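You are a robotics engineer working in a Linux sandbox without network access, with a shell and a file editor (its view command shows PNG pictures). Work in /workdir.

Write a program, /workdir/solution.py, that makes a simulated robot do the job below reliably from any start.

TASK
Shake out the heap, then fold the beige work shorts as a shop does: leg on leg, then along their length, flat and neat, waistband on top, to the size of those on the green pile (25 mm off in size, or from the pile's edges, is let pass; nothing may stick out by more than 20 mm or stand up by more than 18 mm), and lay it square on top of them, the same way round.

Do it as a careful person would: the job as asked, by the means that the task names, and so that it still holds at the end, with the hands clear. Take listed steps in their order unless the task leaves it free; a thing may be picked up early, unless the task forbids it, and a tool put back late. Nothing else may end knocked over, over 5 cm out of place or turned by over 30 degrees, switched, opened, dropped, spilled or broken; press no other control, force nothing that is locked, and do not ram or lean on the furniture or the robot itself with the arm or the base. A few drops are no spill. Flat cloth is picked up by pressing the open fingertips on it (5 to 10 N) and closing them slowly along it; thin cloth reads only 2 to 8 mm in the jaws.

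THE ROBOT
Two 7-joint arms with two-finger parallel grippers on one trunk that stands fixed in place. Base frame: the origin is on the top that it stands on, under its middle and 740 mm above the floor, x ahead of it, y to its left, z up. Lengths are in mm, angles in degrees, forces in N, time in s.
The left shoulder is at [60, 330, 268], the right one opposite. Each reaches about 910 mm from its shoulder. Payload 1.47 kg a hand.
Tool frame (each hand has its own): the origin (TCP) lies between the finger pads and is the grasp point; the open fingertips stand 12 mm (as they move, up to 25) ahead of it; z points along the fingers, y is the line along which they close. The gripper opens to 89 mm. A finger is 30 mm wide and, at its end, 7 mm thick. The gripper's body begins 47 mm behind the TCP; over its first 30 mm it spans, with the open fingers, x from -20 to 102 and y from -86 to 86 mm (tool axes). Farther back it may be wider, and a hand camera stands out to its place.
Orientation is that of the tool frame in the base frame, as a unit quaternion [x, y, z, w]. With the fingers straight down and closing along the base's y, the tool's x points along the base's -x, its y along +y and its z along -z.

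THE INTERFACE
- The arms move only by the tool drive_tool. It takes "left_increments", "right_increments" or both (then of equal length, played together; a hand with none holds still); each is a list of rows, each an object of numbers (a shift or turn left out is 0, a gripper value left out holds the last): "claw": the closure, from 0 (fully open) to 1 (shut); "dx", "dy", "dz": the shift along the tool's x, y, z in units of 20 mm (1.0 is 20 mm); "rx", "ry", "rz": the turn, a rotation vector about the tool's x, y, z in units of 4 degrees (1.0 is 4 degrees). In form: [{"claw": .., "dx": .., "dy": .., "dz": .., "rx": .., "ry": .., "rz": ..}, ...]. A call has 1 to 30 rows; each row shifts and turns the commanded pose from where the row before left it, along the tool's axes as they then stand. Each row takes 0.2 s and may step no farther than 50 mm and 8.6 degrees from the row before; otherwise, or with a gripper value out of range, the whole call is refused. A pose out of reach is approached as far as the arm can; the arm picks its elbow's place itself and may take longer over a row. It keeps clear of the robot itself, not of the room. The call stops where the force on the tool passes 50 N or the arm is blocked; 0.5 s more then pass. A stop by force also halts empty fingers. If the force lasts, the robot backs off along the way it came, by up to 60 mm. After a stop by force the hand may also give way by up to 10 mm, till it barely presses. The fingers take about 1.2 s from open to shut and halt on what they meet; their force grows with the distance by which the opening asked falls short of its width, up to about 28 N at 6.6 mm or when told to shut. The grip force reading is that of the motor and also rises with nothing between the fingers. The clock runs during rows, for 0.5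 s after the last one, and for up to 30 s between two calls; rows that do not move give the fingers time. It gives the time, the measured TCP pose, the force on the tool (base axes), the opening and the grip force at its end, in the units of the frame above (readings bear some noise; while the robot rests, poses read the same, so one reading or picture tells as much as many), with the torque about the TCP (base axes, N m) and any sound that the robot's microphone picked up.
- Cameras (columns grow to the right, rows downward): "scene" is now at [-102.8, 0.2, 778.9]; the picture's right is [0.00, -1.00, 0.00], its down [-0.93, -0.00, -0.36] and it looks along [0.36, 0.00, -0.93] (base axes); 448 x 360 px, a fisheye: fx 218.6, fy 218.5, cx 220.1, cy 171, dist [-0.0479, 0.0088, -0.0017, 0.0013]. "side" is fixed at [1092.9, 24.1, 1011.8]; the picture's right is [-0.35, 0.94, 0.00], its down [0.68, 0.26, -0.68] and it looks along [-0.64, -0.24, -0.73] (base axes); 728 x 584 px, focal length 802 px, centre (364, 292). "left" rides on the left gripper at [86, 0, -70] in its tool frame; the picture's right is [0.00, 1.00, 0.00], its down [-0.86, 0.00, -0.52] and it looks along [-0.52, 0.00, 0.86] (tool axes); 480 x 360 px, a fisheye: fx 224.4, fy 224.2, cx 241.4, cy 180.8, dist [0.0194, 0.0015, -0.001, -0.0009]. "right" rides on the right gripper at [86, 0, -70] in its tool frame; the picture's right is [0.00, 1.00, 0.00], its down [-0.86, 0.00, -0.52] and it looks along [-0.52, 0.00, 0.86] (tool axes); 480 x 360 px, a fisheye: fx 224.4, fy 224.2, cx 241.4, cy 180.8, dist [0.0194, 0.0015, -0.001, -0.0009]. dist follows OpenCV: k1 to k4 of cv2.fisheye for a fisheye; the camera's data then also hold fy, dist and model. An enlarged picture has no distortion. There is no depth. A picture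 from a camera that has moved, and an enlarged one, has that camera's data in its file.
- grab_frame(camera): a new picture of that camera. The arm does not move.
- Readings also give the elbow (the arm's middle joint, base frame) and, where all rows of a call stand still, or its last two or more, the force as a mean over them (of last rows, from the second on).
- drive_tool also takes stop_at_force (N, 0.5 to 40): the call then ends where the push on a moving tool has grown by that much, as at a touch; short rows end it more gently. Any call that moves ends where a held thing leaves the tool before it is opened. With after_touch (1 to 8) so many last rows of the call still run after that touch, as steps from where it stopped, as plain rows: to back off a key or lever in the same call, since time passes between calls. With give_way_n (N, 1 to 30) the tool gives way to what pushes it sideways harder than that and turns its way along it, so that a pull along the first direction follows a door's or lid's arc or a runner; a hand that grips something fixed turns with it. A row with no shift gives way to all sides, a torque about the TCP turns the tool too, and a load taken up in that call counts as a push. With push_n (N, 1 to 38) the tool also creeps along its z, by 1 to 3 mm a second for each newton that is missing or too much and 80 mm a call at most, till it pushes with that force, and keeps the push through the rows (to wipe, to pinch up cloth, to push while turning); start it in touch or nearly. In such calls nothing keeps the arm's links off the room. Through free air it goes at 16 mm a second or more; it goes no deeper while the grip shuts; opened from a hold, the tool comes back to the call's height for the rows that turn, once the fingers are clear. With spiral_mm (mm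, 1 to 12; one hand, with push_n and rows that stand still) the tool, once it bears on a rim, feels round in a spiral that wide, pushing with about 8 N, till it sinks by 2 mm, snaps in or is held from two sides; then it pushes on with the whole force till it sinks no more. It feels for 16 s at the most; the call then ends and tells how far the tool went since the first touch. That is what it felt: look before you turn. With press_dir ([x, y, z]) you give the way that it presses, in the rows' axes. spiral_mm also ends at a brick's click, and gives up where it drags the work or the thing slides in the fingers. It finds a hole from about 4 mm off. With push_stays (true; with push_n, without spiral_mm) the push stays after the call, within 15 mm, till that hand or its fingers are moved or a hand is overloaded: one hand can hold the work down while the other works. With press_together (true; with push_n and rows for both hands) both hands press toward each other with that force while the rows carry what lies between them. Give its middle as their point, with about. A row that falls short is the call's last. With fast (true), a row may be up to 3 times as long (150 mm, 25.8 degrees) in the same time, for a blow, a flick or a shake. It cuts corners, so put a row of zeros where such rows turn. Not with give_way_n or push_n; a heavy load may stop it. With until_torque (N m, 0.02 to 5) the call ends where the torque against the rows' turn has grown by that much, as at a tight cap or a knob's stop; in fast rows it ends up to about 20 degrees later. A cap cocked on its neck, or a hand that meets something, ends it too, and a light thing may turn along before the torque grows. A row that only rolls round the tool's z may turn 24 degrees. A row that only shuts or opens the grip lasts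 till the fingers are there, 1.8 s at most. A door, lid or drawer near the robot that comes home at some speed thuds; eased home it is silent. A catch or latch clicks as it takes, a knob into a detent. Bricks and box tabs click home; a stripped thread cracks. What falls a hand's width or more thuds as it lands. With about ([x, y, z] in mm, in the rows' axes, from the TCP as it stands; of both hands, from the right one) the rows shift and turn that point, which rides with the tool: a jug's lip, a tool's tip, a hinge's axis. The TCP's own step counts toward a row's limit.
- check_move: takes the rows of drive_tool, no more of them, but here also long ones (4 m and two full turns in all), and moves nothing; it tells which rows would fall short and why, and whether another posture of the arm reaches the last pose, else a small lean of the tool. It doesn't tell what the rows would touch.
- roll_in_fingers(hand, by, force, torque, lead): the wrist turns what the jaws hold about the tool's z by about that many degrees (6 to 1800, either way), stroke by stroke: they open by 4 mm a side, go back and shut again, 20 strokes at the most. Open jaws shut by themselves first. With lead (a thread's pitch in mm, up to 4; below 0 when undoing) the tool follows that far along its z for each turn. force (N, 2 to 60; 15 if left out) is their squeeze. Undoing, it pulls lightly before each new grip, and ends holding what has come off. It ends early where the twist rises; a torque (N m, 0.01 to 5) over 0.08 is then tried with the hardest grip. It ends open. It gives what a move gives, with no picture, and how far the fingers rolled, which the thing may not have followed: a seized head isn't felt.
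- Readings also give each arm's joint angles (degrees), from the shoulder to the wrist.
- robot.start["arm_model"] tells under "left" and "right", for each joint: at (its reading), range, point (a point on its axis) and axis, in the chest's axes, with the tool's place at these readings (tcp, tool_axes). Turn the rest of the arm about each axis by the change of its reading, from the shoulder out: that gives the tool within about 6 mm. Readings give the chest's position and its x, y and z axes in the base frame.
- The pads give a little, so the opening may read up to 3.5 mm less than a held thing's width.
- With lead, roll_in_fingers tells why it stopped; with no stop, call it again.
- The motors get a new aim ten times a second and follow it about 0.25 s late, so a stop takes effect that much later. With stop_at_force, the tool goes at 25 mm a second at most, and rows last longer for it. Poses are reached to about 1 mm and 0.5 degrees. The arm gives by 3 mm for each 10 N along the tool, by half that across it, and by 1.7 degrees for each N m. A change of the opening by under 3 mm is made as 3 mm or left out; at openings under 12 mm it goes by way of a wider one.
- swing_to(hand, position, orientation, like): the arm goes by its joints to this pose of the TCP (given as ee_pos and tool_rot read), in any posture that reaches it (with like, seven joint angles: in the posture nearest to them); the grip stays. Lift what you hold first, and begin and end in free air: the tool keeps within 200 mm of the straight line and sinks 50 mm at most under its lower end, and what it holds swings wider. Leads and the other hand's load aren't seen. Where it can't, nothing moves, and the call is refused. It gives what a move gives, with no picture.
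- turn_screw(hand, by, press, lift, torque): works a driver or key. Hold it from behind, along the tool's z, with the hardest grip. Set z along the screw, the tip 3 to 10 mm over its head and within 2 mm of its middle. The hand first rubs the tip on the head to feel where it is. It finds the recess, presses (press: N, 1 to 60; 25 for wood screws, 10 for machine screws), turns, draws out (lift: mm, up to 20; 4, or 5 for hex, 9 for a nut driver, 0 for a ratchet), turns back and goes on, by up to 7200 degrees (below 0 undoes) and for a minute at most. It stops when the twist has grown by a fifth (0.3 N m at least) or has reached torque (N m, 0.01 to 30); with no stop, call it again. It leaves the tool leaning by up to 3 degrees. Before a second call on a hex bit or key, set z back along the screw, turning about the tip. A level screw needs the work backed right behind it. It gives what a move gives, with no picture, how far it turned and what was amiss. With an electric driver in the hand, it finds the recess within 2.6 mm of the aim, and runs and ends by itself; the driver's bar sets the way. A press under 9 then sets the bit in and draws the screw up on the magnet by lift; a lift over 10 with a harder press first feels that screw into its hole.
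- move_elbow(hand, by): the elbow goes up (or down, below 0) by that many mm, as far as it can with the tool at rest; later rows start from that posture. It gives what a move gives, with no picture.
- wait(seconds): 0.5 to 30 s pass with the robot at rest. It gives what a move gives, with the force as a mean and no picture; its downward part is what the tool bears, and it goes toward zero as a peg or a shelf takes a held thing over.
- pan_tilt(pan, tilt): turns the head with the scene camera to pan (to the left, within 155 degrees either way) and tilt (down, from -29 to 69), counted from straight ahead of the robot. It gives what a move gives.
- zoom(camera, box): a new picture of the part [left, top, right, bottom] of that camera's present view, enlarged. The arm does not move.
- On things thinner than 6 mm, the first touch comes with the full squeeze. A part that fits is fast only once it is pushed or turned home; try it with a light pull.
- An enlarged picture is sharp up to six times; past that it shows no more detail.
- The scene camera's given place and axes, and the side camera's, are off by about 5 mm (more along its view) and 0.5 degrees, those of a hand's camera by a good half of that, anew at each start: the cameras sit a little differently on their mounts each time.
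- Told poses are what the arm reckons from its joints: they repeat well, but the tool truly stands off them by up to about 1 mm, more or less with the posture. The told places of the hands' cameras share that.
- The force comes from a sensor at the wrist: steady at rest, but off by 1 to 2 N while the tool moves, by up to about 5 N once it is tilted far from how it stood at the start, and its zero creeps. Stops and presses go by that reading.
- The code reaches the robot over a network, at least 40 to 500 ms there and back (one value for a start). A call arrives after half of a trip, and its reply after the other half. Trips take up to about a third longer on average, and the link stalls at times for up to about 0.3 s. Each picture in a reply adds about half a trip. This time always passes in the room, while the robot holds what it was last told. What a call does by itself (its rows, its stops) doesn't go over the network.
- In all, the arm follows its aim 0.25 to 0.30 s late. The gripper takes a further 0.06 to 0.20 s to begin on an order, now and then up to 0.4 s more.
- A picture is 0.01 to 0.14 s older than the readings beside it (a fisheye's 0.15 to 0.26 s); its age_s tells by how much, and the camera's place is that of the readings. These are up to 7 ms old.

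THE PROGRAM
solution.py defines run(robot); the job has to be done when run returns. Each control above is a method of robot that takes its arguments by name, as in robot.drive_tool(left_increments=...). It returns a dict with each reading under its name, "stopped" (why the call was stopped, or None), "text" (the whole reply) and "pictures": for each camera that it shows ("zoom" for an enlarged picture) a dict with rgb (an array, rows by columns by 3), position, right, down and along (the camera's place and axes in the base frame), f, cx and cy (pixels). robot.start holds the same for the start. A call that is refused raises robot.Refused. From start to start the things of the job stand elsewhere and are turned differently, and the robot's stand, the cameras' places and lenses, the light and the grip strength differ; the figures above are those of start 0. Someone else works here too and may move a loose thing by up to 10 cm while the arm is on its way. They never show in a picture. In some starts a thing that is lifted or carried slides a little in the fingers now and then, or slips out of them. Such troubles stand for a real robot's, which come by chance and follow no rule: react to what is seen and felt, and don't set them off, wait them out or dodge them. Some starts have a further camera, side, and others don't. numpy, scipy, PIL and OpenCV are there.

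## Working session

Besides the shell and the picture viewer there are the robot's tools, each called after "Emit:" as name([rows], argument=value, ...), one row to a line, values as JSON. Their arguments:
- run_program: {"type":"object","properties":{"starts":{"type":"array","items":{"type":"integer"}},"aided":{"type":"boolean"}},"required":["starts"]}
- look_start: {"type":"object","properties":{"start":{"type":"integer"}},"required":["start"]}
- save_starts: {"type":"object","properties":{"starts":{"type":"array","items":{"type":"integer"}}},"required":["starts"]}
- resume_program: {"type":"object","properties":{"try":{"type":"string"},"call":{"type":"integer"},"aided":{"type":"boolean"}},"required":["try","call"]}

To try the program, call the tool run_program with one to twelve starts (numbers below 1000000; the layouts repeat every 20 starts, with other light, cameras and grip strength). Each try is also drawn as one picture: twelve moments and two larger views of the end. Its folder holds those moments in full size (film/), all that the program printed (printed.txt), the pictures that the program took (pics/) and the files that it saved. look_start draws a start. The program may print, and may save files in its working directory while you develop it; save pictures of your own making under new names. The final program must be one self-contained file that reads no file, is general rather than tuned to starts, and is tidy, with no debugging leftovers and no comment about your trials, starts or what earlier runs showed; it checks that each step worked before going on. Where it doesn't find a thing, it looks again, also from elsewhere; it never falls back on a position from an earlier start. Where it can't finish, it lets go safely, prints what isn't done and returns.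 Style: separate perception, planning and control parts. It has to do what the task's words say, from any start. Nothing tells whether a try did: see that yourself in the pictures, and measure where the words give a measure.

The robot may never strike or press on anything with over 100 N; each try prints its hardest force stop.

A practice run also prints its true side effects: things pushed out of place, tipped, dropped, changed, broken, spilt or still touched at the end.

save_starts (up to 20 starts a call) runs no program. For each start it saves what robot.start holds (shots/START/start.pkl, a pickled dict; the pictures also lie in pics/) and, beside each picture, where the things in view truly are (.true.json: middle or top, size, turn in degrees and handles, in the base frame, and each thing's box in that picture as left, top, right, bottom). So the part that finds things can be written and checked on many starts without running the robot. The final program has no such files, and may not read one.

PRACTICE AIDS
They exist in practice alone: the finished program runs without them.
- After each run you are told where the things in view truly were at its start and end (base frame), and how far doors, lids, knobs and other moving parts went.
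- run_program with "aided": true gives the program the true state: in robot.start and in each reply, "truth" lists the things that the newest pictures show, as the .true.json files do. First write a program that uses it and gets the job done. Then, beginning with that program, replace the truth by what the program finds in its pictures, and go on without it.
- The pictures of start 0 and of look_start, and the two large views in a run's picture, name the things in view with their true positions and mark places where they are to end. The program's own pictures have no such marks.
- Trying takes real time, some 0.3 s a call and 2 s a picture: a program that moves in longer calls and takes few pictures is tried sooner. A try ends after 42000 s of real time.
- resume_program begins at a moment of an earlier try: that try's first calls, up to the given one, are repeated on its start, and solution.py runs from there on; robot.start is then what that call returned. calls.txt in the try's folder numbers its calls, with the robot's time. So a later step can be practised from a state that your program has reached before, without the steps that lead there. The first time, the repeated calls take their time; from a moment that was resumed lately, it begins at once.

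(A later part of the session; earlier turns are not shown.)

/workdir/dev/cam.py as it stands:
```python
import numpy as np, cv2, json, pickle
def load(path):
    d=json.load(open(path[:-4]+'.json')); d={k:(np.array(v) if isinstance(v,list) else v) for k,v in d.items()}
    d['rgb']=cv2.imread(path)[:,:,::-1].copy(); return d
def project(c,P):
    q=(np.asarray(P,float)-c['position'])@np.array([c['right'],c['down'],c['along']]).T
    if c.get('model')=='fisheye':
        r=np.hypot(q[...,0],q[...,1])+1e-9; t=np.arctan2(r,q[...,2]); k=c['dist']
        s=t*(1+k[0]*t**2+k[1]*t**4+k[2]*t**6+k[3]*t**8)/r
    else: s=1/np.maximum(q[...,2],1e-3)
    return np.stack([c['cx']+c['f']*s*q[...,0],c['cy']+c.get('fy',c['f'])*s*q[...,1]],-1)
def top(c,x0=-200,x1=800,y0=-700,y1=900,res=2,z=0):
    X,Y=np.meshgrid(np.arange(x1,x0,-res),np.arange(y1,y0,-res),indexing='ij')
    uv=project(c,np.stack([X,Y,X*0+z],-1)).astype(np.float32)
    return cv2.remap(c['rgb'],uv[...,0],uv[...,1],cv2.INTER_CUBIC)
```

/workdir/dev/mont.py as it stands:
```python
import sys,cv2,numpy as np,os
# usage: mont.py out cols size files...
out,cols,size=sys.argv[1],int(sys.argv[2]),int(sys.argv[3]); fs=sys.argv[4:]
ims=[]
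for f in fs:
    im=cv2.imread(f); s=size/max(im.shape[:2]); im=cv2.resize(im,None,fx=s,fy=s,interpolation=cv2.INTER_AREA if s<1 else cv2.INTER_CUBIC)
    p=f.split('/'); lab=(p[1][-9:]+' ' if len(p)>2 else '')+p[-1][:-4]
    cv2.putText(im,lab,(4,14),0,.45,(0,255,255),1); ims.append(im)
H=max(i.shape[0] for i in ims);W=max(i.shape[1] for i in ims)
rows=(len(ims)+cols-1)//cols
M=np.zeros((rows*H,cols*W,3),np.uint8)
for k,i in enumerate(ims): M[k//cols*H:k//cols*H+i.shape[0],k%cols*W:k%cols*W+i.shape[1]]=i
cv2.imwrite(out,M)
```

View /workdir/tmp/m.png

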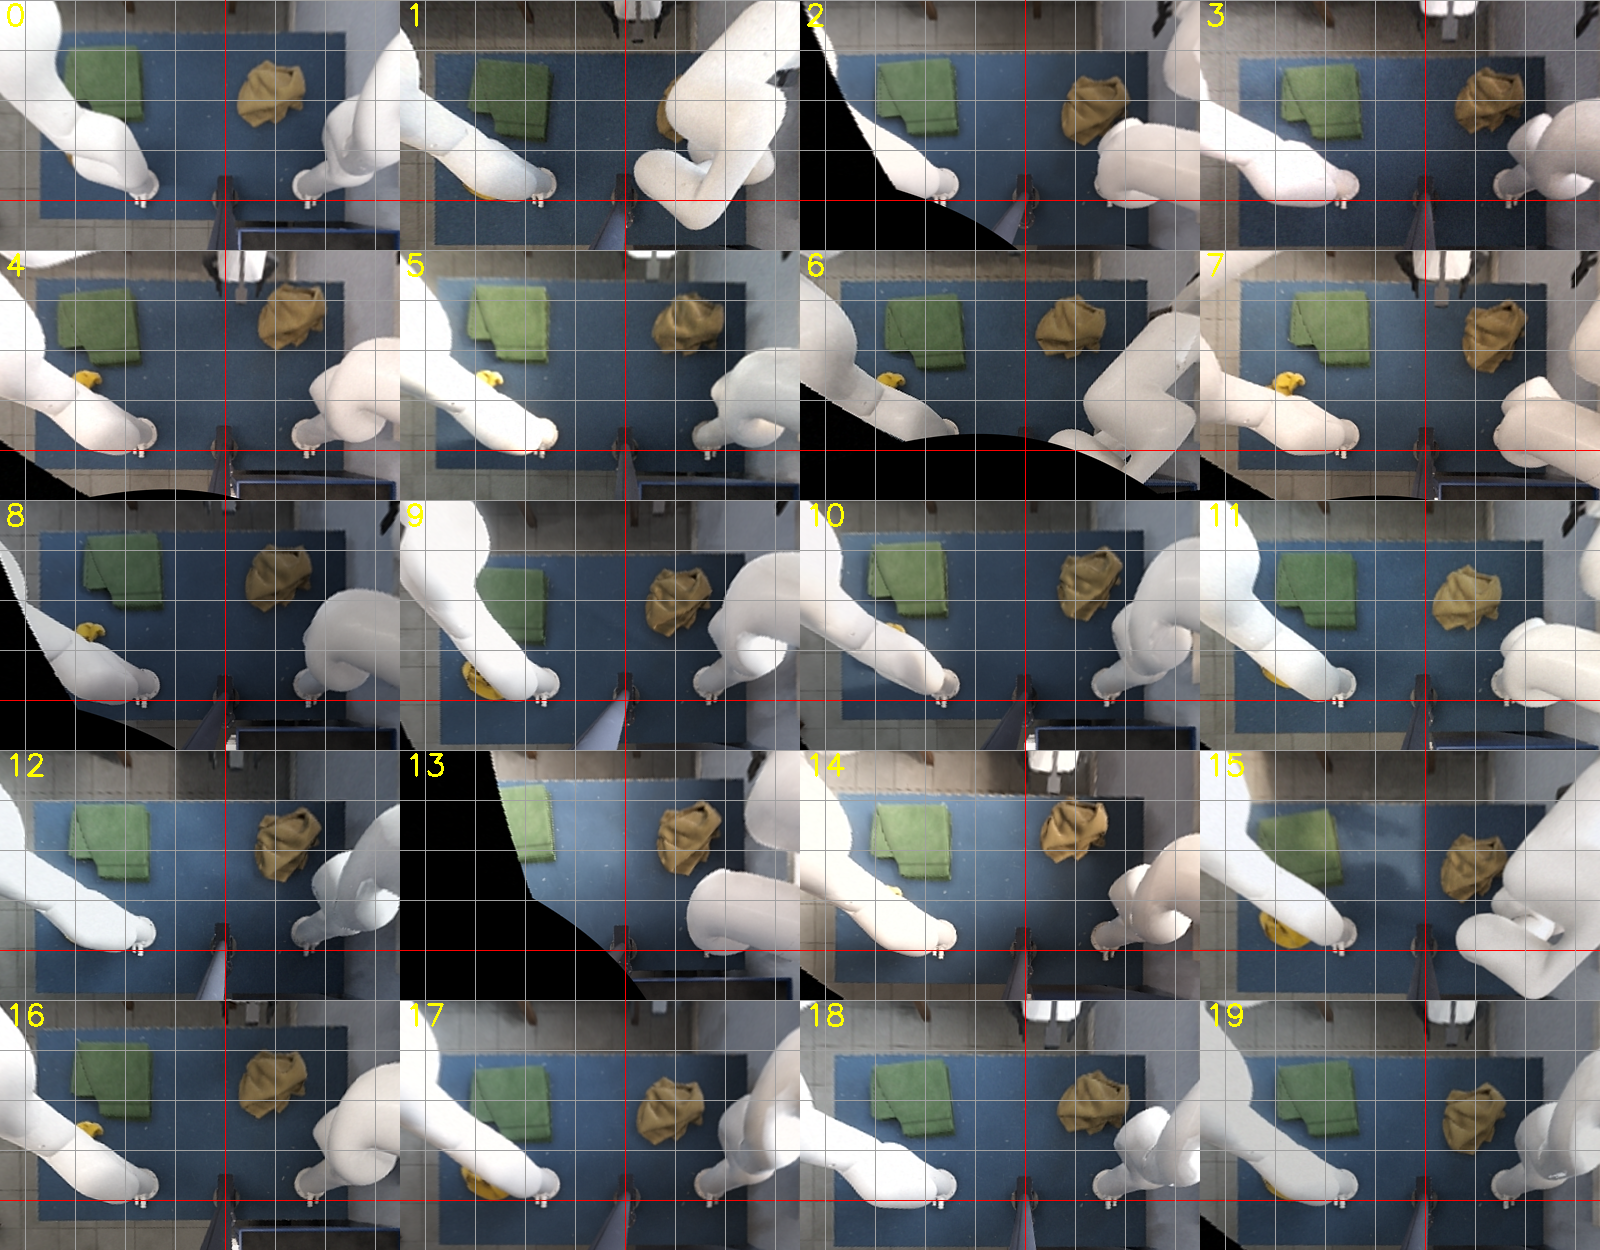

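```bash
cd /workdir; cat > dev/base1.py <<'EOF'
import time, pickle, os
import numpy as np, cv2
from scipy.spatial.transform import Rotation as Rot
T0=time.time()
HANDS=('left','right')
def rot(yaw, pitch=0., roll=0.):
    """yaw: azimuth of the hand camera's side; pitch leans the fingers to that side"""
    return Rot.from_euler('z', yaw+180, degrees=True) * Rot.from_quat([0, 1, 0, 0]) * Rot.from_euler('y', pitch, degrees=True)* Rot.from_euler('x', roll, degrees=True)
def P(x,y,z,yaw,pitch=0.,roll=0.): return np.array([x,y,z,yaw,pitch,roll],float)
class Arms:
    def __init__(s, robot, ang=None):
        s.r = robot; s.last = robot.start
        if 'left_ee_pos' not in s.last: s.last=robot.wait(seconds=.5)
        s.ang={}
        for h in HANDS:
            R=Rot.from_quat(s.last[h+'_tool_rot']); M=R.as_matrix()
            yaw=np.degrees(np.arctan2(-M[0,1],M[1,1]))+180
            yaw=(yaw+225)%360-225
            e=(rot(yaw).inv()*R).as_euler('YXZ',degrees=True)
            s.ang[h]=np.array([yaw,e[0],e[1]])
        if ang: s.ang.update({h:np.array(v,float) for h,v in ang.items()})
        print(s.ang)
    def take(s, rep):
        if 'left_ee_pos' in rep: s.last = rep
        return rep
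    def pos(s,h): return np.array(s.last[h + '_ee_pos'], float)
    def pose(s, h): return np.r_[s.pos(h), s.ang[h]]
    def rows(s, h, path):
        p, R = s.pos(h), Rot.from_quat(s.last[h + '_tool_rot']); out = []
        for q, c in path:
            Q=rot(*q[3:]); d = R.inv().apply(q[:3] - p) / 20; w = np.degrees((R.inv() * Q).as_rotvec()) / 4
            row = dict(dx=float(d[0]), dy=float(d[1]), dz=float(d[2]), rx=float(w[0]), ry=float(w[1]), rz=float(w[2]))
            if c is not None: row['claw'] = float(c)
            out.append(row); p, R = q[:3], Q
        return out
    def play(s, paths, **kw):
        n = len(next(iter(paths.values())))
        for i in range(0, n, 30):
            rep = s.take(s.r.drive_tool(**{h + '_increments': s.rows(h, p[i:i + 30]) for h, p in paths.items()}, **kw))
            for h,p in paths.items(): s.ang[h]=p[i:i+30][-1][0][3:].copy()
            if rep['stopped']:
                print('STOPPED', rep['stopped']); break
            for h,p in paths.items():
                q=p[i:i+30][-1][0]; e=np.linalg.norm(q[:3]-s.pos(h)); ea=np.degrees((rot(*q[3:]).inv()*Rot.from_quat(s.last[h+'_tool_rot'])).magnitude())
                if e>5 or ea>3: print('SHORT',h,q,round(e,1),round(ea,1),[l for l in rep['text'].split('\n') if not l.startswith(('left_','right_','chest','head','clock'))])
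        s.show()
        return rep
    def move(s, step=45., turn=7.5, n=1, claw=None, opts={}, **goal):
        ways={h:np.vstack([s.pose(h),np.atleast_2d(g)]) for h,g in goal.items()}
        k=len(next(iter(ways.values()))); paths={h:[] for h in ways}
        for i in range(1,k):
            m=n
            for h,w in ways.items():
                d=w[i]-w[i-1]
                T=np.linspace(0,1,11); Rs=[rot(*(w[i-1][3:]+d[3:]*t)) for t in T]
                a=10*max(np.degrees((Rs[j].inv()*Rs[j+1]).magnitude()) for j in range(10))
                m=max(m,int(np.ceil(np.linalg.norm(d[:3])/step)),int(np.ceil(a/turn)))
            for h,w in ways.items():
                c=claw.get(h) if isinstance(claw,dict) else claw
                paths[h]+=[(w[i-1]+(w[i]-w[i-1])*t,c) for t in np.arange(1,m+1)/m]
        return s.play(paths, **opts)
    def grip(s,**c):
        rep=s.take(s.r.drive_tool(**{h+'_increments':[dict(claw=float(v))] for h,v in c.items()})); s.show(); return rep
    def wait(s,t):
        return s.take(s.r.wait(seconds=t))
    def show(s):
        l=s.last
        print('t=%.1f r=%.0f'%(l['clock'],time.time()-T0), *['%s %s F%s w%.1f g%.0f'%(h[0].upper(), np.round(l[h+'_ee_pos']).astype(int).tolist(), l[h+'_contact_force'], l[h+'_width'], l[h+'_grasp_force']) for h in HANDS], flush=True)
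    def joints(s):
        for h in HANDS: print(h,s.last[h+'_joint angles'],s.last[h+'_elbow'])
def truth(rep):
    t=[t for t in rep.get('truth',[]) or [] if t['name'].startswith('beige')]
    return t[0] if t else None
def brief(rep):
    t=truth(rep)
    if t: print('   own',np.array(t['own_corners']).astype(int).tolist(),'neck',t['neck'],'open',t['lies_open'],'top',t['top_z'])
    return t
def zoom(robot,cam,box):
    rep=robot.zoom(camera=cam,box=list(box)); brief(rep); return rep
def pinch(a, spots, width=50, force=7, z0=45, steps=2):
    c0=1-width/89
    a.move(claw=c0,**{h:np.r_[p[:2],z0,p[3:]] for h,p in spots.items()})
    rows=[dict(claw=float(c)) for c in [c0]*5+list(np.linspace(c0,1,steps+1)[1:])]
    rep=a.take(a.r.drive_tool(push_n=force,**{h+'_increments':rows for h in spots})); a.show()
EOF
cat dev/base1.py > solution.py; cat >> solution.py <<'EOF'
def run(robot):
    a = Arms(robot, ang=dict(right=[-180,0,0], left=[-240,-35,0]))
    print(robot.start.keys())
    robot.pan_tilt(pan=0, tilt=35)
    a.wait(.5); print(a.last['left_tool_rot'], rot(-240,-35).as_quat())
    R=Rot.from_quat(a.last['left_tool_rot']); M=R.as_matrix(); print(M)
    yaw=np.degrees(np.arctan2(-M[0,1],M[1,1]))+180-360
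    e=(rot(yaw).inv()*R).as_euler('YXZ',degrees=True); print(yaw,e)
    a.ang['left']=np.array([yaw,e[0],e[1]])
    a.move(right=[P(400,-100,530,-90,0),P(380,-80,700,40,80)], left=[P(400,330,330,-150,0),P(380,200,200,-75,70)])
    a.joints()
    zoom(robot,'scene',[90,40,350,300])
    robot.grab_frame(camera='side')
    robot.grab_frame(camera='left')
    robot.grab_frame(camera='right')
EOF
```

```text
(no output)
```

Emit:
resume_program(try="runs/004_start0", call=13, aided=true)

```text
start 0: the program ran to its end; ended at 40 s after 8 calls; force stops 0; side effects: work shorts is still touched; picture: runs/005_start0/film.png
truly, at the start (base frame, mm): beige work shorts middle [409.0, -185.0, 30.0], its own corners (two of the hem, then the upper outer ends) [[458.0, -198.0, 1.0], [464.0, -87.0, 1.0], [350.0, -54.0, 4.0], [312.0, -192.0, 3.0]], the middle of its top edge [394.0, -102.0, 1.0], 19% lying open
truly, at the end (base frame, mm): beige work shorts middle [395.0, -69.0, 452.0], its own corners (two of the hem, then the upper outer ends) [[335.0, -21.0, 158.0], [412.0, -139.0, 263.0], [430.0, 2.0, 594.0], [429.0, -65.0, 421.0]], the middle of its top edge [396.0, -28.0, 586.0], 11% lying open; folded green shorts middle [455.0, 492.0, 24.0], turned 93.0 degrees; folded green shorts middle [463.0, 492.0, 8.0], turned 90.0 degrees; duster middle [216.0, 554.0, 19.0], its own corners [[298.0, 500.0, 4.0], [230.0, 561.0, 1.0], [246.0, 602.0, 25.0], [134.0, 445.0, 2.0]], 28% lying open
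{'left': array([-240.,  -35.,    0.]), 'right': array([-180.,    0.,    0.])}
dict_keys(['stopped', 'text', 'clock', 'left_ee_pos', 'left_tool_rot', 'left_contact_force', 'left_moment', 'left_width', 'left_grasp_force', 'left_joint angles', 'left_elbow', 'right_ee_pos', 'right_tool_rot', 'right_contact_force', 'right_moment', 'right_width', 'right_grasp_force', 'right_joint angles', 'right_elbow', 'chest position', 'chest axes', 'head pan, tilt', '1.12 times; it has an f, cx and cy of its own', 'truth', 'pictures', 'arm_model'])
[0.528, 0.816, -0.166, 0.166] [ 0.47685848  0.82594311 -0.1503529   0.26041886]
[[-0.38716802  0.91703542  0.09563972]
 [ 0.80678408  0.38716802 -0.44631869]
 [-0.44631869 -0.09563972 -0.88974866]]
-247.11075901959276 [-26.7450591    4.90404038  -2.46676794]
t=39.7 r=258 L [380, 200, 201] F[-0.1, 0.0, 0.3] w88.8 g0 R [379, -80, 699] F[0.4, -0.6, -1.5] w3.6 g8
left [59.4, -96.8, -97.4, 164.8, -49.0, 38.8, -54.3] [-43.0, 606.0, 227.0]
right [-78.0, -74.5, 17.1, 115.5, 111.0, 101.0, -44.9] [19.0, -64.2, 395.0]
   own [[322, -32, 159], [429, -122, 262], [426, 8, 596], [427, -50, 421]] neck [390.0, -24.0, 588.0] open 0.11 top 698.0
```

```bash
cd /workdir; cat > dev/m.sh <<'EOF'
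#!/bin/bash
# m.sh run cols size [grep]
python3 dev/mont.py tmp/m.png ${2:-3} ${3:-500} $(ls runs/$1*/pics/*.png | grep -v /000_ | grep -E "${4:-.}")
EOF
chmod +x dev/m.sh; dev/m.sh 005 2 600; cat runs/005*/calls.txt
```

```text
1 1.3 s pan_tilt
2 4.3 s drive_tool
3 6.4 s drive_tool
4 9.1 s drive_tool
5 19.9 s drive_tool
6 21.0 s drive_tool
7 21.1 s zoom
8 24.3 s drive_tool
9 24.4 s zoom
10 24.6 s grab_frame
11 28.0 s drive_tool
12 28.1 s grab_frame
13 28.2 s zoom
14 29.6 s pan_tilt
15 30.7 s wait
16 38.1 s drive_tool
17 39.7 s drive_tool
18 39.8 s zoom
19 40.0 s grab_frame
20 40.1 s grab_frame
21 40.2 s grab_frame
```

View /workdir/tmp/m.png

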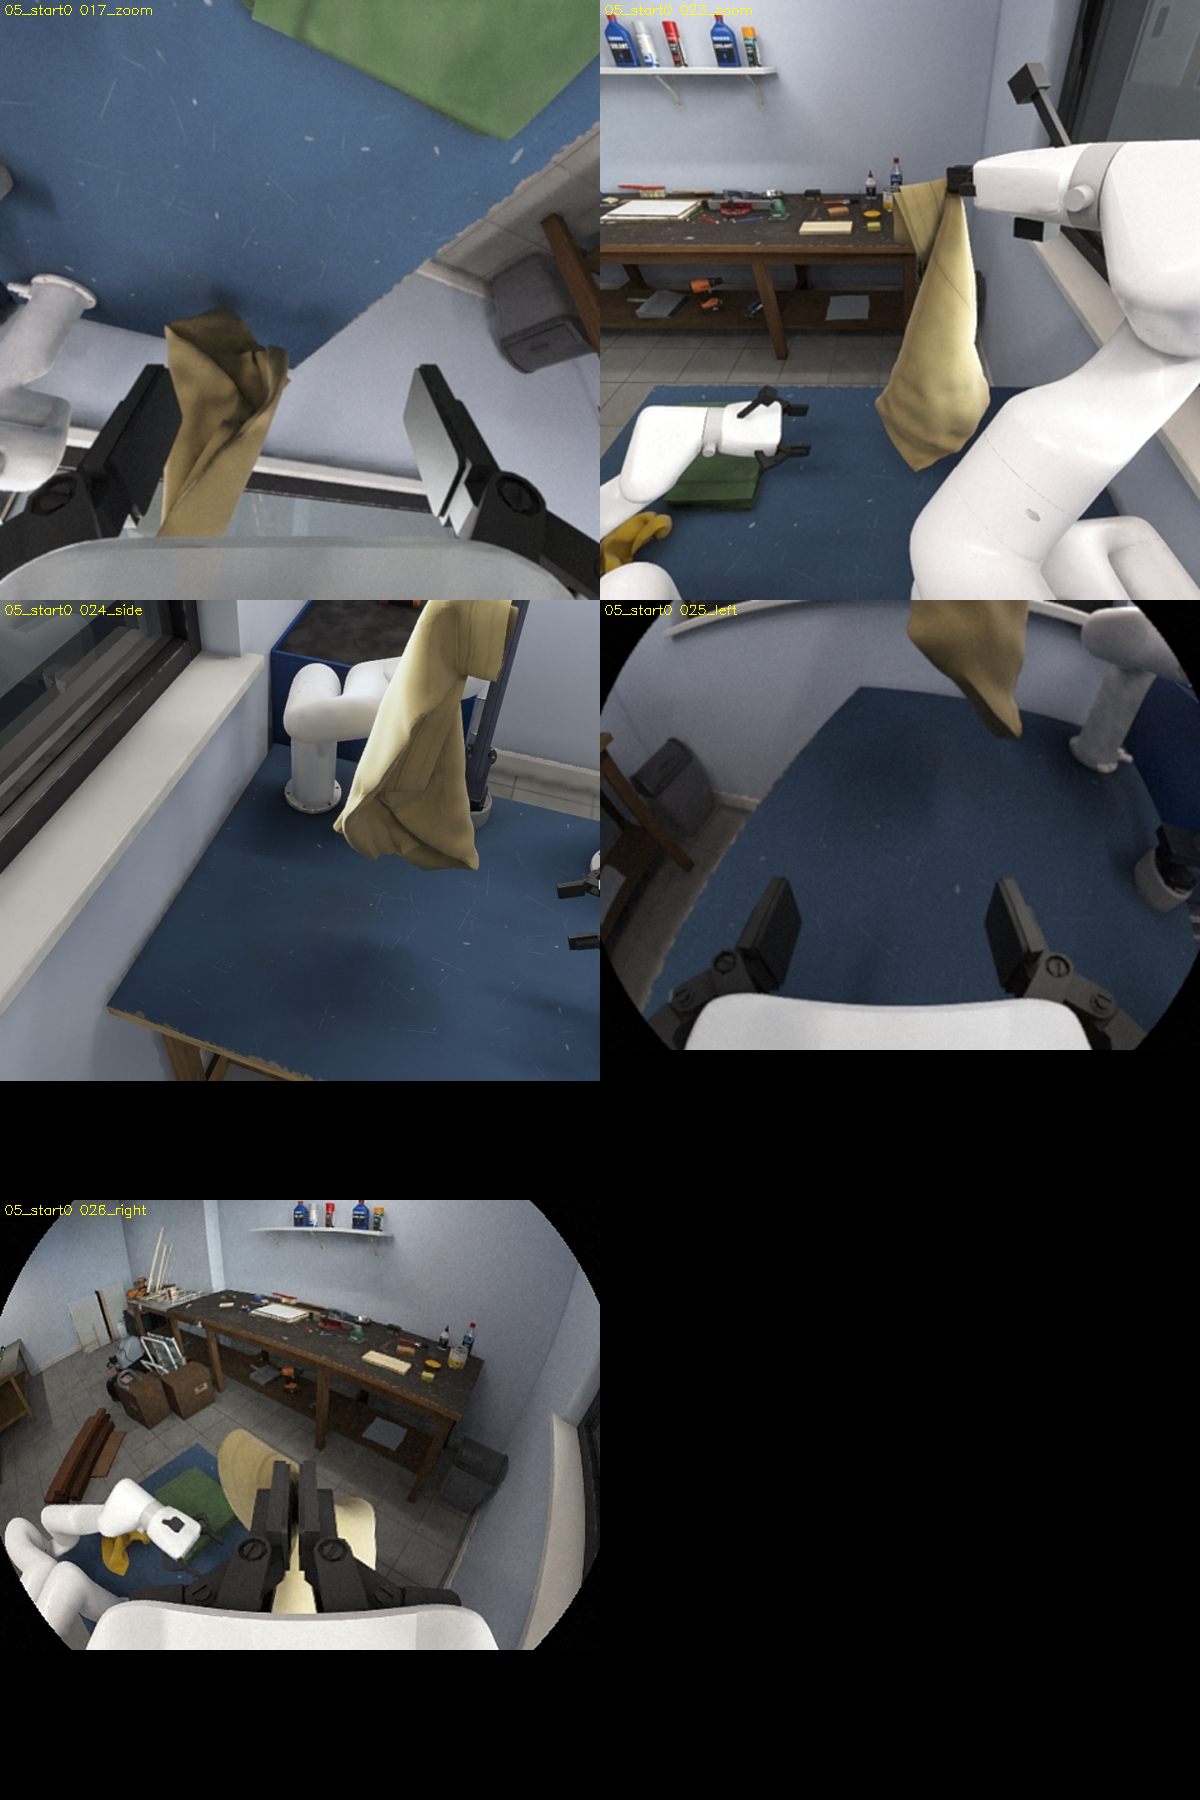

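```bash
cd /workdir; cat dev/base1.py > solution.py; cat >> solution.py <<'EOF'
def run(robot):
    a = Arms(robot, ang=dict(right=[40,80,0], left=[-75,70,0]))
    a.move(left=[P(400,200,400,-80,80),P(420,120,600,-80,90)])
    t=brief(robot.grab_frame(camera='left')); 
    if t is None: t=brief(robot.grab_frame(camera='scene'))
    A=np.array(t['own_corners'][2])
    a.move(step=25,left=[P(A[0]-15,A[1]+80,A[2]+15,-80,90),P(A[0],A[1]-8,A[2]+15,-80,90)])
    brief(robot.grab_frame(camera='left'))
    a.grip(left=1)
    a.grip(right=0)
    a.move(right=[P(300,-170,690,40,80),P(280,-280,350,60,80)],left=[P(A[0],A[1],A[2]+15,-80,90),P(400,0,750,-60,85)])
    a.wait(1.5)
    zoom(robot,'scene',[90,40,350,300])
    robot.grab_frame(camera='side')
    t=brief(robot.grab_frame(camera='right'))
    a.joints()
EOF
```

```text
(no output)
```

Emit:
resume_program(try="runs/005_start0", call=21, aided=true)

```text
start 0: the program ran to its end; ended at 57 s after 11 calls; force stops 0; side effects: work shorts is still touched; picture: runs/006_start0/film.png
truly, at the start (base frame, mm): beige work shorts middle [409.0, -185.0, 30.0], its own corners (two of the hem, then the upper outer ends) [[458.0, -198.0, 1.0], [464.0, -87.0, 1.0], [350.0, -54.0, 4.0], [312.0, -192.0, 3.0]], the middle of its top edge [394.0, -102.0, 1.0], 19% lying open
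truly, at the end (base frame, mm): beige work shorts middle [408.0, -38.0, 501.0], its own corners (two of the hem, then the upper outer ends) [[377.0, -24.0, 176.0], [480.0, -76.0, 313.0], [399.0, 3.0, 731.0], [410.0, 51.0, 554.0]], the middle of its top edge [411.0, -20.0, 727.0], 10% lying open
{'left': array([-75.,  70.,   0.]), 'right': array([40., 80.,  0.])}
t=43.7 r=96 L [421, 121, 598] F[-0.4, -0.1, 0.5] w88.8 g0 R [379, -80, 700] F[0.4, -0.3, -1.9] w3.6 g7
   own [[336, -20, 158], [412, -136, 263], [431, 3, 594], [430, -63, 421]] neck [396.0, -27.0, 586.0] open 0.11 top 698.0
t=46.4 r=113 L [430, -5, 610] F[-0.1, -0.2, 0.1] w88.8 g0 R [379, -80, 700] F[0.4, -0.3, -1.9] w3.6 g7
   own [[333, -21, 158], [414, -134, 263], [429, 3, 594], [430, -62, 421]] neck [395.0, -28.0, 586.0] open 0.11 top 698.0
t=49.6 r=136 L [430, -5, 610] F[-0.3, -0.3, 0.4] w4.0 g28 R [379, -80, 700] F[0.5, -0.1, -2.3] w3.6 g8
t=51.6 r=152 L [430, -5, 609] F[-0.1, -0.1, 0.7] w4.0 g27 R [379, -80, 700] F[0.1, -0.3, 0.6] w88.4 g0
t=54.6 r=173 L [399, 0, 750] F[-0.6, 0.1, -2.1] w4.0 g28 R [280, -280, 349] F[0.2, -0.2, 0.6] w88.4 g0
   own [[388, -13, 176], [489, -66, 314], [399, 3, 731], [411, 54, 555]] neck [411.0, -20.0, 727.0] open 0.09 top 783.0
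   own [[379, -21, 176], [482, -74, 313], [399, 3, 731], [411, 52, 555]] neck [411.0, -20.0, 727.0] open 0.1 top 783.0
left [91.2, -36.7, -31.9, 105.2, -16.9, 21.1, -2.3] [91.0, 469.0, 530.1]
right [-70.0, -58.1, -0.1, 166.9, 64.0, 122.7, -120.2] [-15.9, -121.8, 468.1]
```

```bash
cd /workdir; ls runs; cat runs/006*/calls.txt | tail -12; dev/m.sh 006 3 500
```

```text
002_start1
003_start0
004_start0
005_start0
006_start0
21 40.2 s grab_frame
22 43.7 s drive_tool
23 43.8 s grab_frame
24 46.4 s drive_tool
25 46.7 s grab_frame
26 49.6 s drive_tool
27 51.6 s drive_tool
28 54.6 s drive_tool
29 56.7 s wait
30 56.8 s zoom
31 56.9 s grab_frame
32 57.0 s grab_frame
```

View /workdir/tmp/m.png

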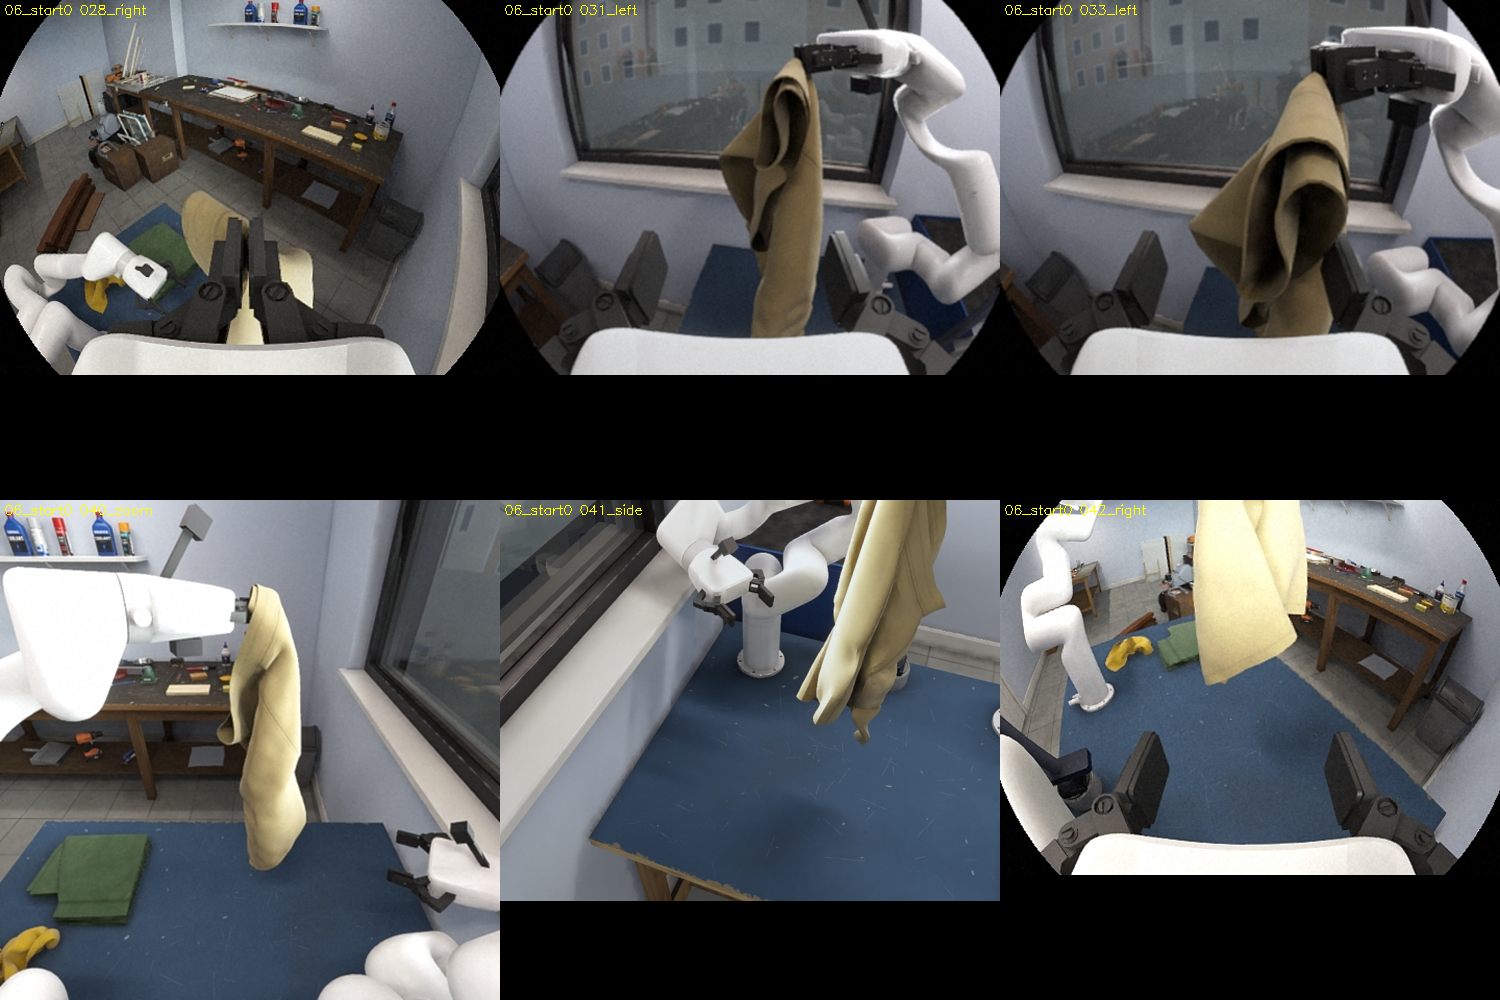

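```bash
cd /workdir; cat dev/base1.py > solution.py; cat >> solution.py <<'EOF'
def own(robot,i,cam='scene'):
    return np.array(brief(robot.grab_frame(camera=cam))['own_corners'][i])
def face(a,h,i,az,lo,hi):
    c=own(a.r,i); p=a.pose(h); d=c[:2]-p[:2]
    turn=(az-np.degrees(np.arctan2(d[1],d[0])))
    y=(p[3]+turn-lo)%360+lo
    print('face',d,p[3],y)
    p[3]=min(y,hi); a.move(**{h:p}); a.wait(1.5)
def run(robot):
    a = Arms(robot, ang=dict(right=[60,80,0], left=[-60,85,0]))
    a.move(left=P(330,40,590,-60,0),right=P(280,-200,400,60,80))
    a.wait(1)
    face(a,'left',3,-110,-215,145)
    robot.grab_frame(camera='right')
    B=own(robot,3); u=np.array([np.cos(np.radians(70)),np.sin(np.radians(70)),0])
    a.move(step=30,right=[P(*(B-70*u+[0,0,5]),70,90),P(*(B+8*u+[0,0,5]),70,90)])
    brief(robot.grab_frame(camera='right'))
    a.grip(right=1)
    a.grip(left=0)
    a.move(left=[P(330,200,560,-60,0),P(350,300,400,-80,80)],right=[a.pose('right'),P(380,-60,800,50,85)])
    a.wait(1.5)
    zoom(robot,'scene',[90,20,350,280])
    robot.grab_frame(camera='side')
    brief(robot.grab_frame(camera='left'))
    a.joints()
EOF
```

```text
(no output)
```

Emit:
resume_program(try="runs/006_start0", call=32, aided=true)

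```text
start 0: the program crashed; ended at 72 s after 12 calls; force stops 0; side effects: none; picture: runs/007_start0/film.png
truly, at the start (base frame, mm): beige work shorts middle [409.0, -185.0, 30.0], its own corners (two of the hem, then the upper outer ends) [[458.0, -198.0, 1.0], [464.0, -87.0, 1.0], [350.0, -54.0, 4.0], [312.0, -192.0, 3.0]], the middle of its top edge [394.0, -102.0, 1.0], 19% lying open
truly, at the end (base frame, mm): beige work shorts middle [346.0, 34.0, 27.0], its own corners (two of the hem, then the upper outer ends) [[340.0, 15.0, 1.0], [379.0, 109.0, 1.0], [383.0, -43.0, 59.0], [200.0, 71.0, 12.0]], the middle of its top edge [344.0, -33.0, 56.0], 19% lying open
about the tool's z of: [10.0, -80.0]"]
t=60.5 r=147 L [332, 39, 596] F[-0.1, -0.3, -2.1] w4.0 g27 R [280, -200, 400] F[0.0, -0.1, 0.3] w88.4 g0
   own [[343, 25, 2], [357, 117, 116], [324, 55, 597], [249, 34, 385]] neck [323.0, 53.0, 566.0] open 0.1 top 602.0
face [-83.5  -4.5] -60.0 6.915187669502416
SHORT left [332.5         38.5        596.4          6.91518767   0.
   0.        ] 0.9 66.7 ['left hand out of reach, approached as far as the arm can: row 1 (row 1: the arm is stretched; short by 0.0 mm and 8.0 degrees)', "left joints allow a turn about the tool's z of: [160.0, -200.0]"]
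t=63.1 r=164 L [332, 38, 596] F[-0.1, -0.2, -2.4] w4.0 g28 R [280, -200, 400] F[0.1, 0.1, 0.5] w88.4 g0
   own [[343, 25, 1], [356, 118, 116], [323, 55, 596], [248, 35, 384]] neck [322.0, 53.0, 565.0] open 0.1 top 601.0
STOPPED stopped in row 3 (right hand): the arm was blocked (upper arm on something outside); the commanded pose is now the measured one
t=67.4 r=196 L [332, 38, 596] F[-0.1, -0.2, -2.4] w4.0 g28 R [282, -168, 404] F[0.3, -0.1, 0.1] w88.4 g0
   own [[343, 25, 1], [357, 118, 116], [323, 55, 596], [248, 35, 384]] neck [322.0, 53.0, 565.0] open 0.1 top 601.0
t=69.6 r=211 L [332, 38, 596] F[0.0, -0.2, -2.2] w4.0 g28 R [282, -168, 404] F[0.2, 0.1, 0.0] w0.0 g20
t=71.4 r=222 L [332, 39, 596] F[0.0, -0.2, 0.2] w88.8 g0 R [282, -168, 404] F[0.3, 0.0, 0.1] w0.0 g20
Traceback (most recent call last):
  File "solution.py", line 104, in run
    a.move(left=[P(330,200,560,-60,0),P(350,300,400,-80,80)],right=[a.pose('right'),P(380,-60,800,50,85)])
    ~~~~~~^^^^^^^^^^^^^^^^^^^^^^^^^^^^^^^^^^^^^^^^^^^^^^^^^^^^^^^^^^^^^^^^^^^^^^^^^^^^^^^^^^^^^^^^^^^^^^^^
  File "solution.py", line 61, in move
    return s.play(paths, **opts)
           ~~~~~~^^^^^^^^^^^^^^^
  File "solution.py", line 39, in play
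    rep = s.take(s.r.drive_tool(**{h + '_increments': s.rows(h, p[i:i + 30]) for h, p in paths.items()}, **kw))
                 ~~~~~~~~~~~~~~^^^^^^^^^^^^^^^^^^^^^^^^^^^^^^^^^^^^^^^^^^^^^^^^^^^^^^^^^^^^^^^^^^^^^^^^^^^^^^^
Refused: row 1 steps farther than a row can; nothing moved
```

```bash
cd /workdir; cat > dev/kin.py <<'EOF'
import numpy as np, pickle
from scipy.spatial.transform import Rotation as Rot
S=pickle.load(open('/workdir/shots/0/start.pkl','rb')); AM=S['arm_model']; CH=np.array([0,0,268.])
def rot(yaw, pitch=0., roll=0.):
    return Rot.from_euler('z', yaw+180, degrees=True) * Rot.from_quat([0, 1, 0, 0]) * Rot.from_euler('y', pitch, degrees=True)* Rot.from_euler('x', roll, degrees=True)
def rm(a,t):
    K=np.array([[0,-a[2],a[1]],[a[2],0,-a[0]],[-a[1],a[0],0]]); return np.eye(3)+np.sin(t)*K+(1-np.cos(t))*K@K
def fk(h,q):
    m=AM[h]; R=np.eye(3); t=np.zeros(3); pts=[];ax=[]
    for p,a,q0,qi in zip(m['point'],m['axis'],m['at'],q):
        p=np.array(p)+CH; a=np.array(a); a=a/np.linalg.norm(a)
        pts.append(R@p+t); ax.append(R@a)
        r=rm(a,np.radians(qi-q0)); t=t+R@(p-r@p); R=R@r
    return R@(np.array(m['tcp'])+CH)+t, R@np.array(m['tool_axes']).T, np.array(pts), np.array(ax)
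def jac(p,pts,ax): return np.vstack([np.cross(ax,p-pts).T/300,ax.T])
def ik(h,q,P,it=30,ref=None,k=0.):
    q=np.array(q,float); Rg=rot(*P[3:]).as_matrix(); rg=np.array(AM[h]['range'])
    for i in range(it):
        p,R,pts,ax=fk(h,q); e=np.r_[(np.array(P[:3])-p)/300,Rot.from_matrix(Rg@R.T).as_rotvec()]
        if np.abs(e).max()<1e-4 and (ref is None or i>it//2): break
        J=jac(p,pts,ax); Ji=J.T@np.linalg.inv(J@J.T+1e-4*np.eye(6)); d=np.degrees(Ji@e)
        if ref is not None: d+=(np.eye(7)-Ji@J)@(k*(np.array(ref)-q))
        d*=min(1,15/np.abs(d).max()); q=np.clip(q+d,rg[:,0],rg[:,1])
    return q,np.abs(e).max()*300
def follow(h,q,A,B,n=20,**kw):
    A=np.array(A,float);B=np.array(B,float)
    for t in np.arange(1,n+1)/n: q,e=ik(h,q,A+(B-A)*t,**kw)
    return q,e
if __name__=='__main__':
    np.set_printoptions(precision=1,suppress=True)
    for h in AM:
        p,R,pts,ax=fk(h,np.zeros(7)); print(h,p,R,pts,ax,sep='\n')
    print(follow('left',AM['left']['at'],[528,21,319,-180,0,0],[400,420,330,-180,31,0]), [-79.2, 52.9, 107.7, 93.7, -34.8, 129.1, -148.3])
    print(follow('right',AM['right']['at'],[440,-466,369,-180,0,0],[330,-200,330,-180,31,0]), [-77.4, -48.1, 64.0, 106.9, 31.4, 125.9, 158.4])
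    q=[-78.0, -74.5, 17.1, 115.5, 111.0, 101.0, -44.9]
    q,e=follow('right',q,[380,-80,700,40,80,0],[300,-170,690,40,80,0]);print(follow('right',q,[300,-170,690,40,80,0],[280,-280,350,60,80,0]),[-70.0, -58.1, -0.1, 166.9, 64.0, 122.7, -120.2])
    q=[59.4, -96.8, -97.4, 164.8, -49.0, 38.8, -54.3]
    W=[[380,200,200,-75,70,0],[400,200,400,-80,80,0],[420,120,600,-80,90,0],[430,-5,610,-80,90,0],[400,0,750,-60,85,0]]
    for a,b in zip(W,W[1:]): q,e=follow('left',q,a,b)
    print(q,[91.2, -36.7, -31.9, 105.2, -16.9, 21.1, -2.3])
EOF
python3 dev/kin.py; head -c 1800 runs/007*/printed.txt
python3 - <<'EOF'
import sys; sys.path.insert(0,'dev')
from cam import *
from scipy.optimize import least_squares
s=load('shots/0/pics/000_side.png')
def ray(c,u,v): return c['along']+c['right']*(u-c['cx'])/c['f']+c['down']*(v-c['cy'])/c['f']
for uv in [(318,68),(160,290),(20,500)]:
    r=ray(s,*uv); t=(-461-s['position'][1])/r[1]; print(s['position']+t*r)
for uv in [(132,494),(333,176)]:
    r=ray(s,*uv); t=(0-s['position'][2])/r[2]; print(s['position']+t*r)
EOF
```

```text
left
[ -40.8  330.  1150.4]
[[-1. -0.  0.]
 [ 0. -1. -0.]
 [ 0. -0.  1.]]
[[  60.   330.   268. ]
 [  60.   330.   268. ]
 [  60.   330.   561. ]
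 [ 112.5  330.   561.1]
 [  35.1  330.   903.6]
 [  35.1  330.   903.6]
 [ -40.8  330.  1000.6]]
[[ 0.  0. -1.]
 [ 0.  1.  0.]
 [-0.  0. -1.]
 [ 0.  1. -0.]
 [-0. -0. -1.]
 [ 0.  1. -0.]
 [-0.  0. -1.]]
right
[ -40.8 -330.1 1150.4]
[[-1. -0.  0.]
 [ 0. -1.  0.]
 [ 0.  0.  1.]]
[[  60.  -330.   268. ]
 [  60.  -330.   268. ]
 [  60.  -330.   561. ]
 [ 112.5 -330.   561.1]
 [  35.1 -330.   903.6]
 [  35.1 -330.   903.6]
 [ -40.9 -330.  1000.6]]
[[ 0.  0.  1.]
 [ 0.  1.  0.]
 [ 0.  0.  1.]
 [-0.  1.  0.]
 [ 0. -0.  1.]
 [ 0.  1.  0.]
 [ 0.  0.  1.]]
(array([ -22.2,    1.4,   11.8,   98. ,   -6. ,  111.1, -175. ]), np.float64(71.59437120459853)) [-79.2, 52.9, 107.7, 93.7, -34.8, 129.1, -148.3]
(array([-65.2, -32.3,  63.8, 108.6,  24.7, 118.1, 172.3]), np.float64(0.0001390288221045921)) [-77.4, -48.1, 64.0, 106.9, 31.4, 125.9, 158.4]
(array([ -69.7,  -57.5,   -0. ,  166.6,   64. ,  122.5, -120.4]), np.float64(0.0015507271548926838)) [-70.0, -58.1, -0.1, 166.9, 64.0, 122.7, -120.2]
[ 94.5 -37.8 -33.6 104.8 -22.1  22.    1.3] [91.2, -36.7, -31.9, 105.2, -16.9, 21.1, -2.3]
{'left': array([-60.,  85.,   0.]), 'right': array([60., 80.,  0.])}
SHORT left [330.  40. 590. -60.   0.   0.] 6.8 3.5 ['left hand out of reach, approached as far as the arm can: row 12 (row 12: the arm is stretched; short by 6.0 mm and 3.0 degrees)', "left joints allow a turn about the tool's z of: [160.0, -200.0]", "right joints allow a turn about the tool's z of: [10.0, -80.0]"]
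t=60.5 r=147 L [332, 39, 596] F[-0.1, -0.3, -2.1] w4.0 g27 R [280, -200, 400] F[0.0, -0.1, 0.3] w88.4 g0
   own [[343, 25, 2], [357, 117, 116], [324, 55, 597], [249, 34, 385]] neck [323.0, 53.0, 566.0] open 0.1 top 602.0
face [-83.5  -4.5] -60.0 6.915187669502416
SHORT left [332.5         38.5        596.4          6.91518767   0.
   0.        ] 0.9 66.7 ['left hand out of reach, approached as far as the arm can: row 1 (row 1: the arm is stretched; short by 0.0 mm and 8.0 degrees)', "left joints allow a turn about the tool's z of: [160.0, -200.0]"]
t=63.1 r=164 L [332, 38, 596] F[-0.1, -0.2, -2.4] w4.0 g28 R [280, -200, 400] F[0.1, 0.1, 0.5] w88.4 g0
   own [[343, 25, 1], [356, 118, 116], [323, 55, 596], [248, 35, 384]] neck [322.0, 53.0, 565.0] open 0.1 top 601.0
STOPPED stopped in row 3 (right hand): the arm was blocked (upper arm on something outside); the commanded pose is now the measured one
t=67.4 r=196 L [332, 38, 596] F[-0.1, -0.2, -2.4] w4.0 g28 R [282, -168, 404] F[0.3, -0.1, 0.1] w88.4 g0
   own [[343, 25, 1], [357, 118, 116], [323, 55, 596], [248, 35, 384]] neck [322.0, 53.0, 565.0] open 0.1 top 601.0
t=69.6 r=211 L [332, 38, 596] F[0.0, -0.2, -2.2] w4.0 g28 R [282, -168, 404] F[0.2, 0.1, 0.0] w0.0 g20
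t=71.4 r=222 L [332, 39, 596] F[0.0, -0.2, 0.2] w88.8 g0 R [282, -168, 404] F[0.3, 0.0, 0.1] w0.0 g20
Traceback (most recent call last):
[ 535.86913997 -461.          276.3937315 ]
[ 830.90344437 -461.          247.88792158]
[ 682.82778449 -477.70723978    0.        ]
[ -69.34865511 -481.34830421    0.        ]
```

```bash
cd /workdir; cat >> dev/kin.py <<'EOF'
def home(h,P):
    sg=1 if h=='right' else -1
    az=np.degrees(np.arctan2(P[1]+330*sg,P[0]-60))
    ref=np.array([az*sg,0,0,90,0,90,0.]); best=None
    return ref
def check(h,q,W,verbose=True):
    q=np.array(q,float)
    for a,b in zip(W,W[1:]):
        a=np.array(a,float);b=np.array(b,float); worst=0; cl=1e9; lim=1e9; sv=9
        n=int(max(np.linalg.norm(b[:3]-a[:3])/25,np.abs(b[3:]-a[3:]).max()/4,1))
        for t in np.arange(1,n+1)/n:
            q,e=ik(h,q,a+(b-a)*t); worst=max(worst,e); p,R,pts,ax=fk(h,q)
            for u in pts[2:]:
                cl=min(cl,np.hypot(max(u[1]+455,0),max(u[2]-300,0)))
            rg=np.array(AM[h]['range']); lim=min(lim,(q-rg[:,0]).min(),(rg[:,1]-q).min()); sv=min(sv,np.linalg.svd(jac(p,pts,ax))[1][-1])
        if verbose: print(h[0],b.astype(int).tolist(),'q',q.round().astype(int).tolist(),'elb',pts[3].astype(int).tolist(),'wr',pts[4].astype(int).tolist(),'err %.0f sill %.0f lim %.0f sv %.2f'%(worst,cl,lim,sv))
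    return q
EOF
sed -i "s/^if __name__=='__main__':/if 0:/" dev/kin.py
python3 - <<'EOF'
import sys; sys.path.insert(0,'dev')
from kin import *
np.set_printoptions(precision=1,suppress=True)
q0=np.array(AM['right']['at']); print(q0)
for j1 in (0,180,-180):
  for j3 in (0,):
    q=[j1,-20,j3,70,0,90,0]; p,R,pts,ax=fk('right',q); print(q,p,R[:,0],R[:,2],pts[3],pts[4])
for h,sg in (('right',1),('left',-1)):
    P0=[400,-250*sg,330,0,0,0]
    q,e=ik(h,[13,-10,0,80,0,90,0],P0,it=200,ref=[13,-10,0,80,0,90,0],k=.1); print(h,q,e,fk(h,q)[2][3])
EOF
```

```text
[-74.8 -21.2  44.2 108.   14.6  87.5 146.7]
[0, -20, 0, 70, 0, 90, 0] [ 438.6 -330.1  700.6] [0.8 0.  0.6] [ 0.6 -0.  -0.8] [   9.1 -330.   561.4] [ 221.8 -330.   840.8]
[180, -20, 0, 70, 0, 90, 0] [-318.6 -329.9  700.6] [-0.8 -0.   0.6] [-0.6  0.  -0.8] [ 110.9 -330.   561.4] [-101.8 -330.   840.8]
[-180, -20, 0, 70, 0, 90, 0] [-318.6 -329.9  700.6] [-0.8 -0.   0.6] [-0.6  0.  -0.8] [ 110.9 -330.   561.4] [-101.8 -330.   840.8]
right [ 10.7 -25.2   2.  124.5   0.9  80.7  12.4] 0.003243713886016626 [ -16.3 -342.6  555.5]
left [ 10.7 -25.2   2.  124.4   0.8  80.7  12.4] 0.003243397685115774 [-16.3 342.6 555.5]
```

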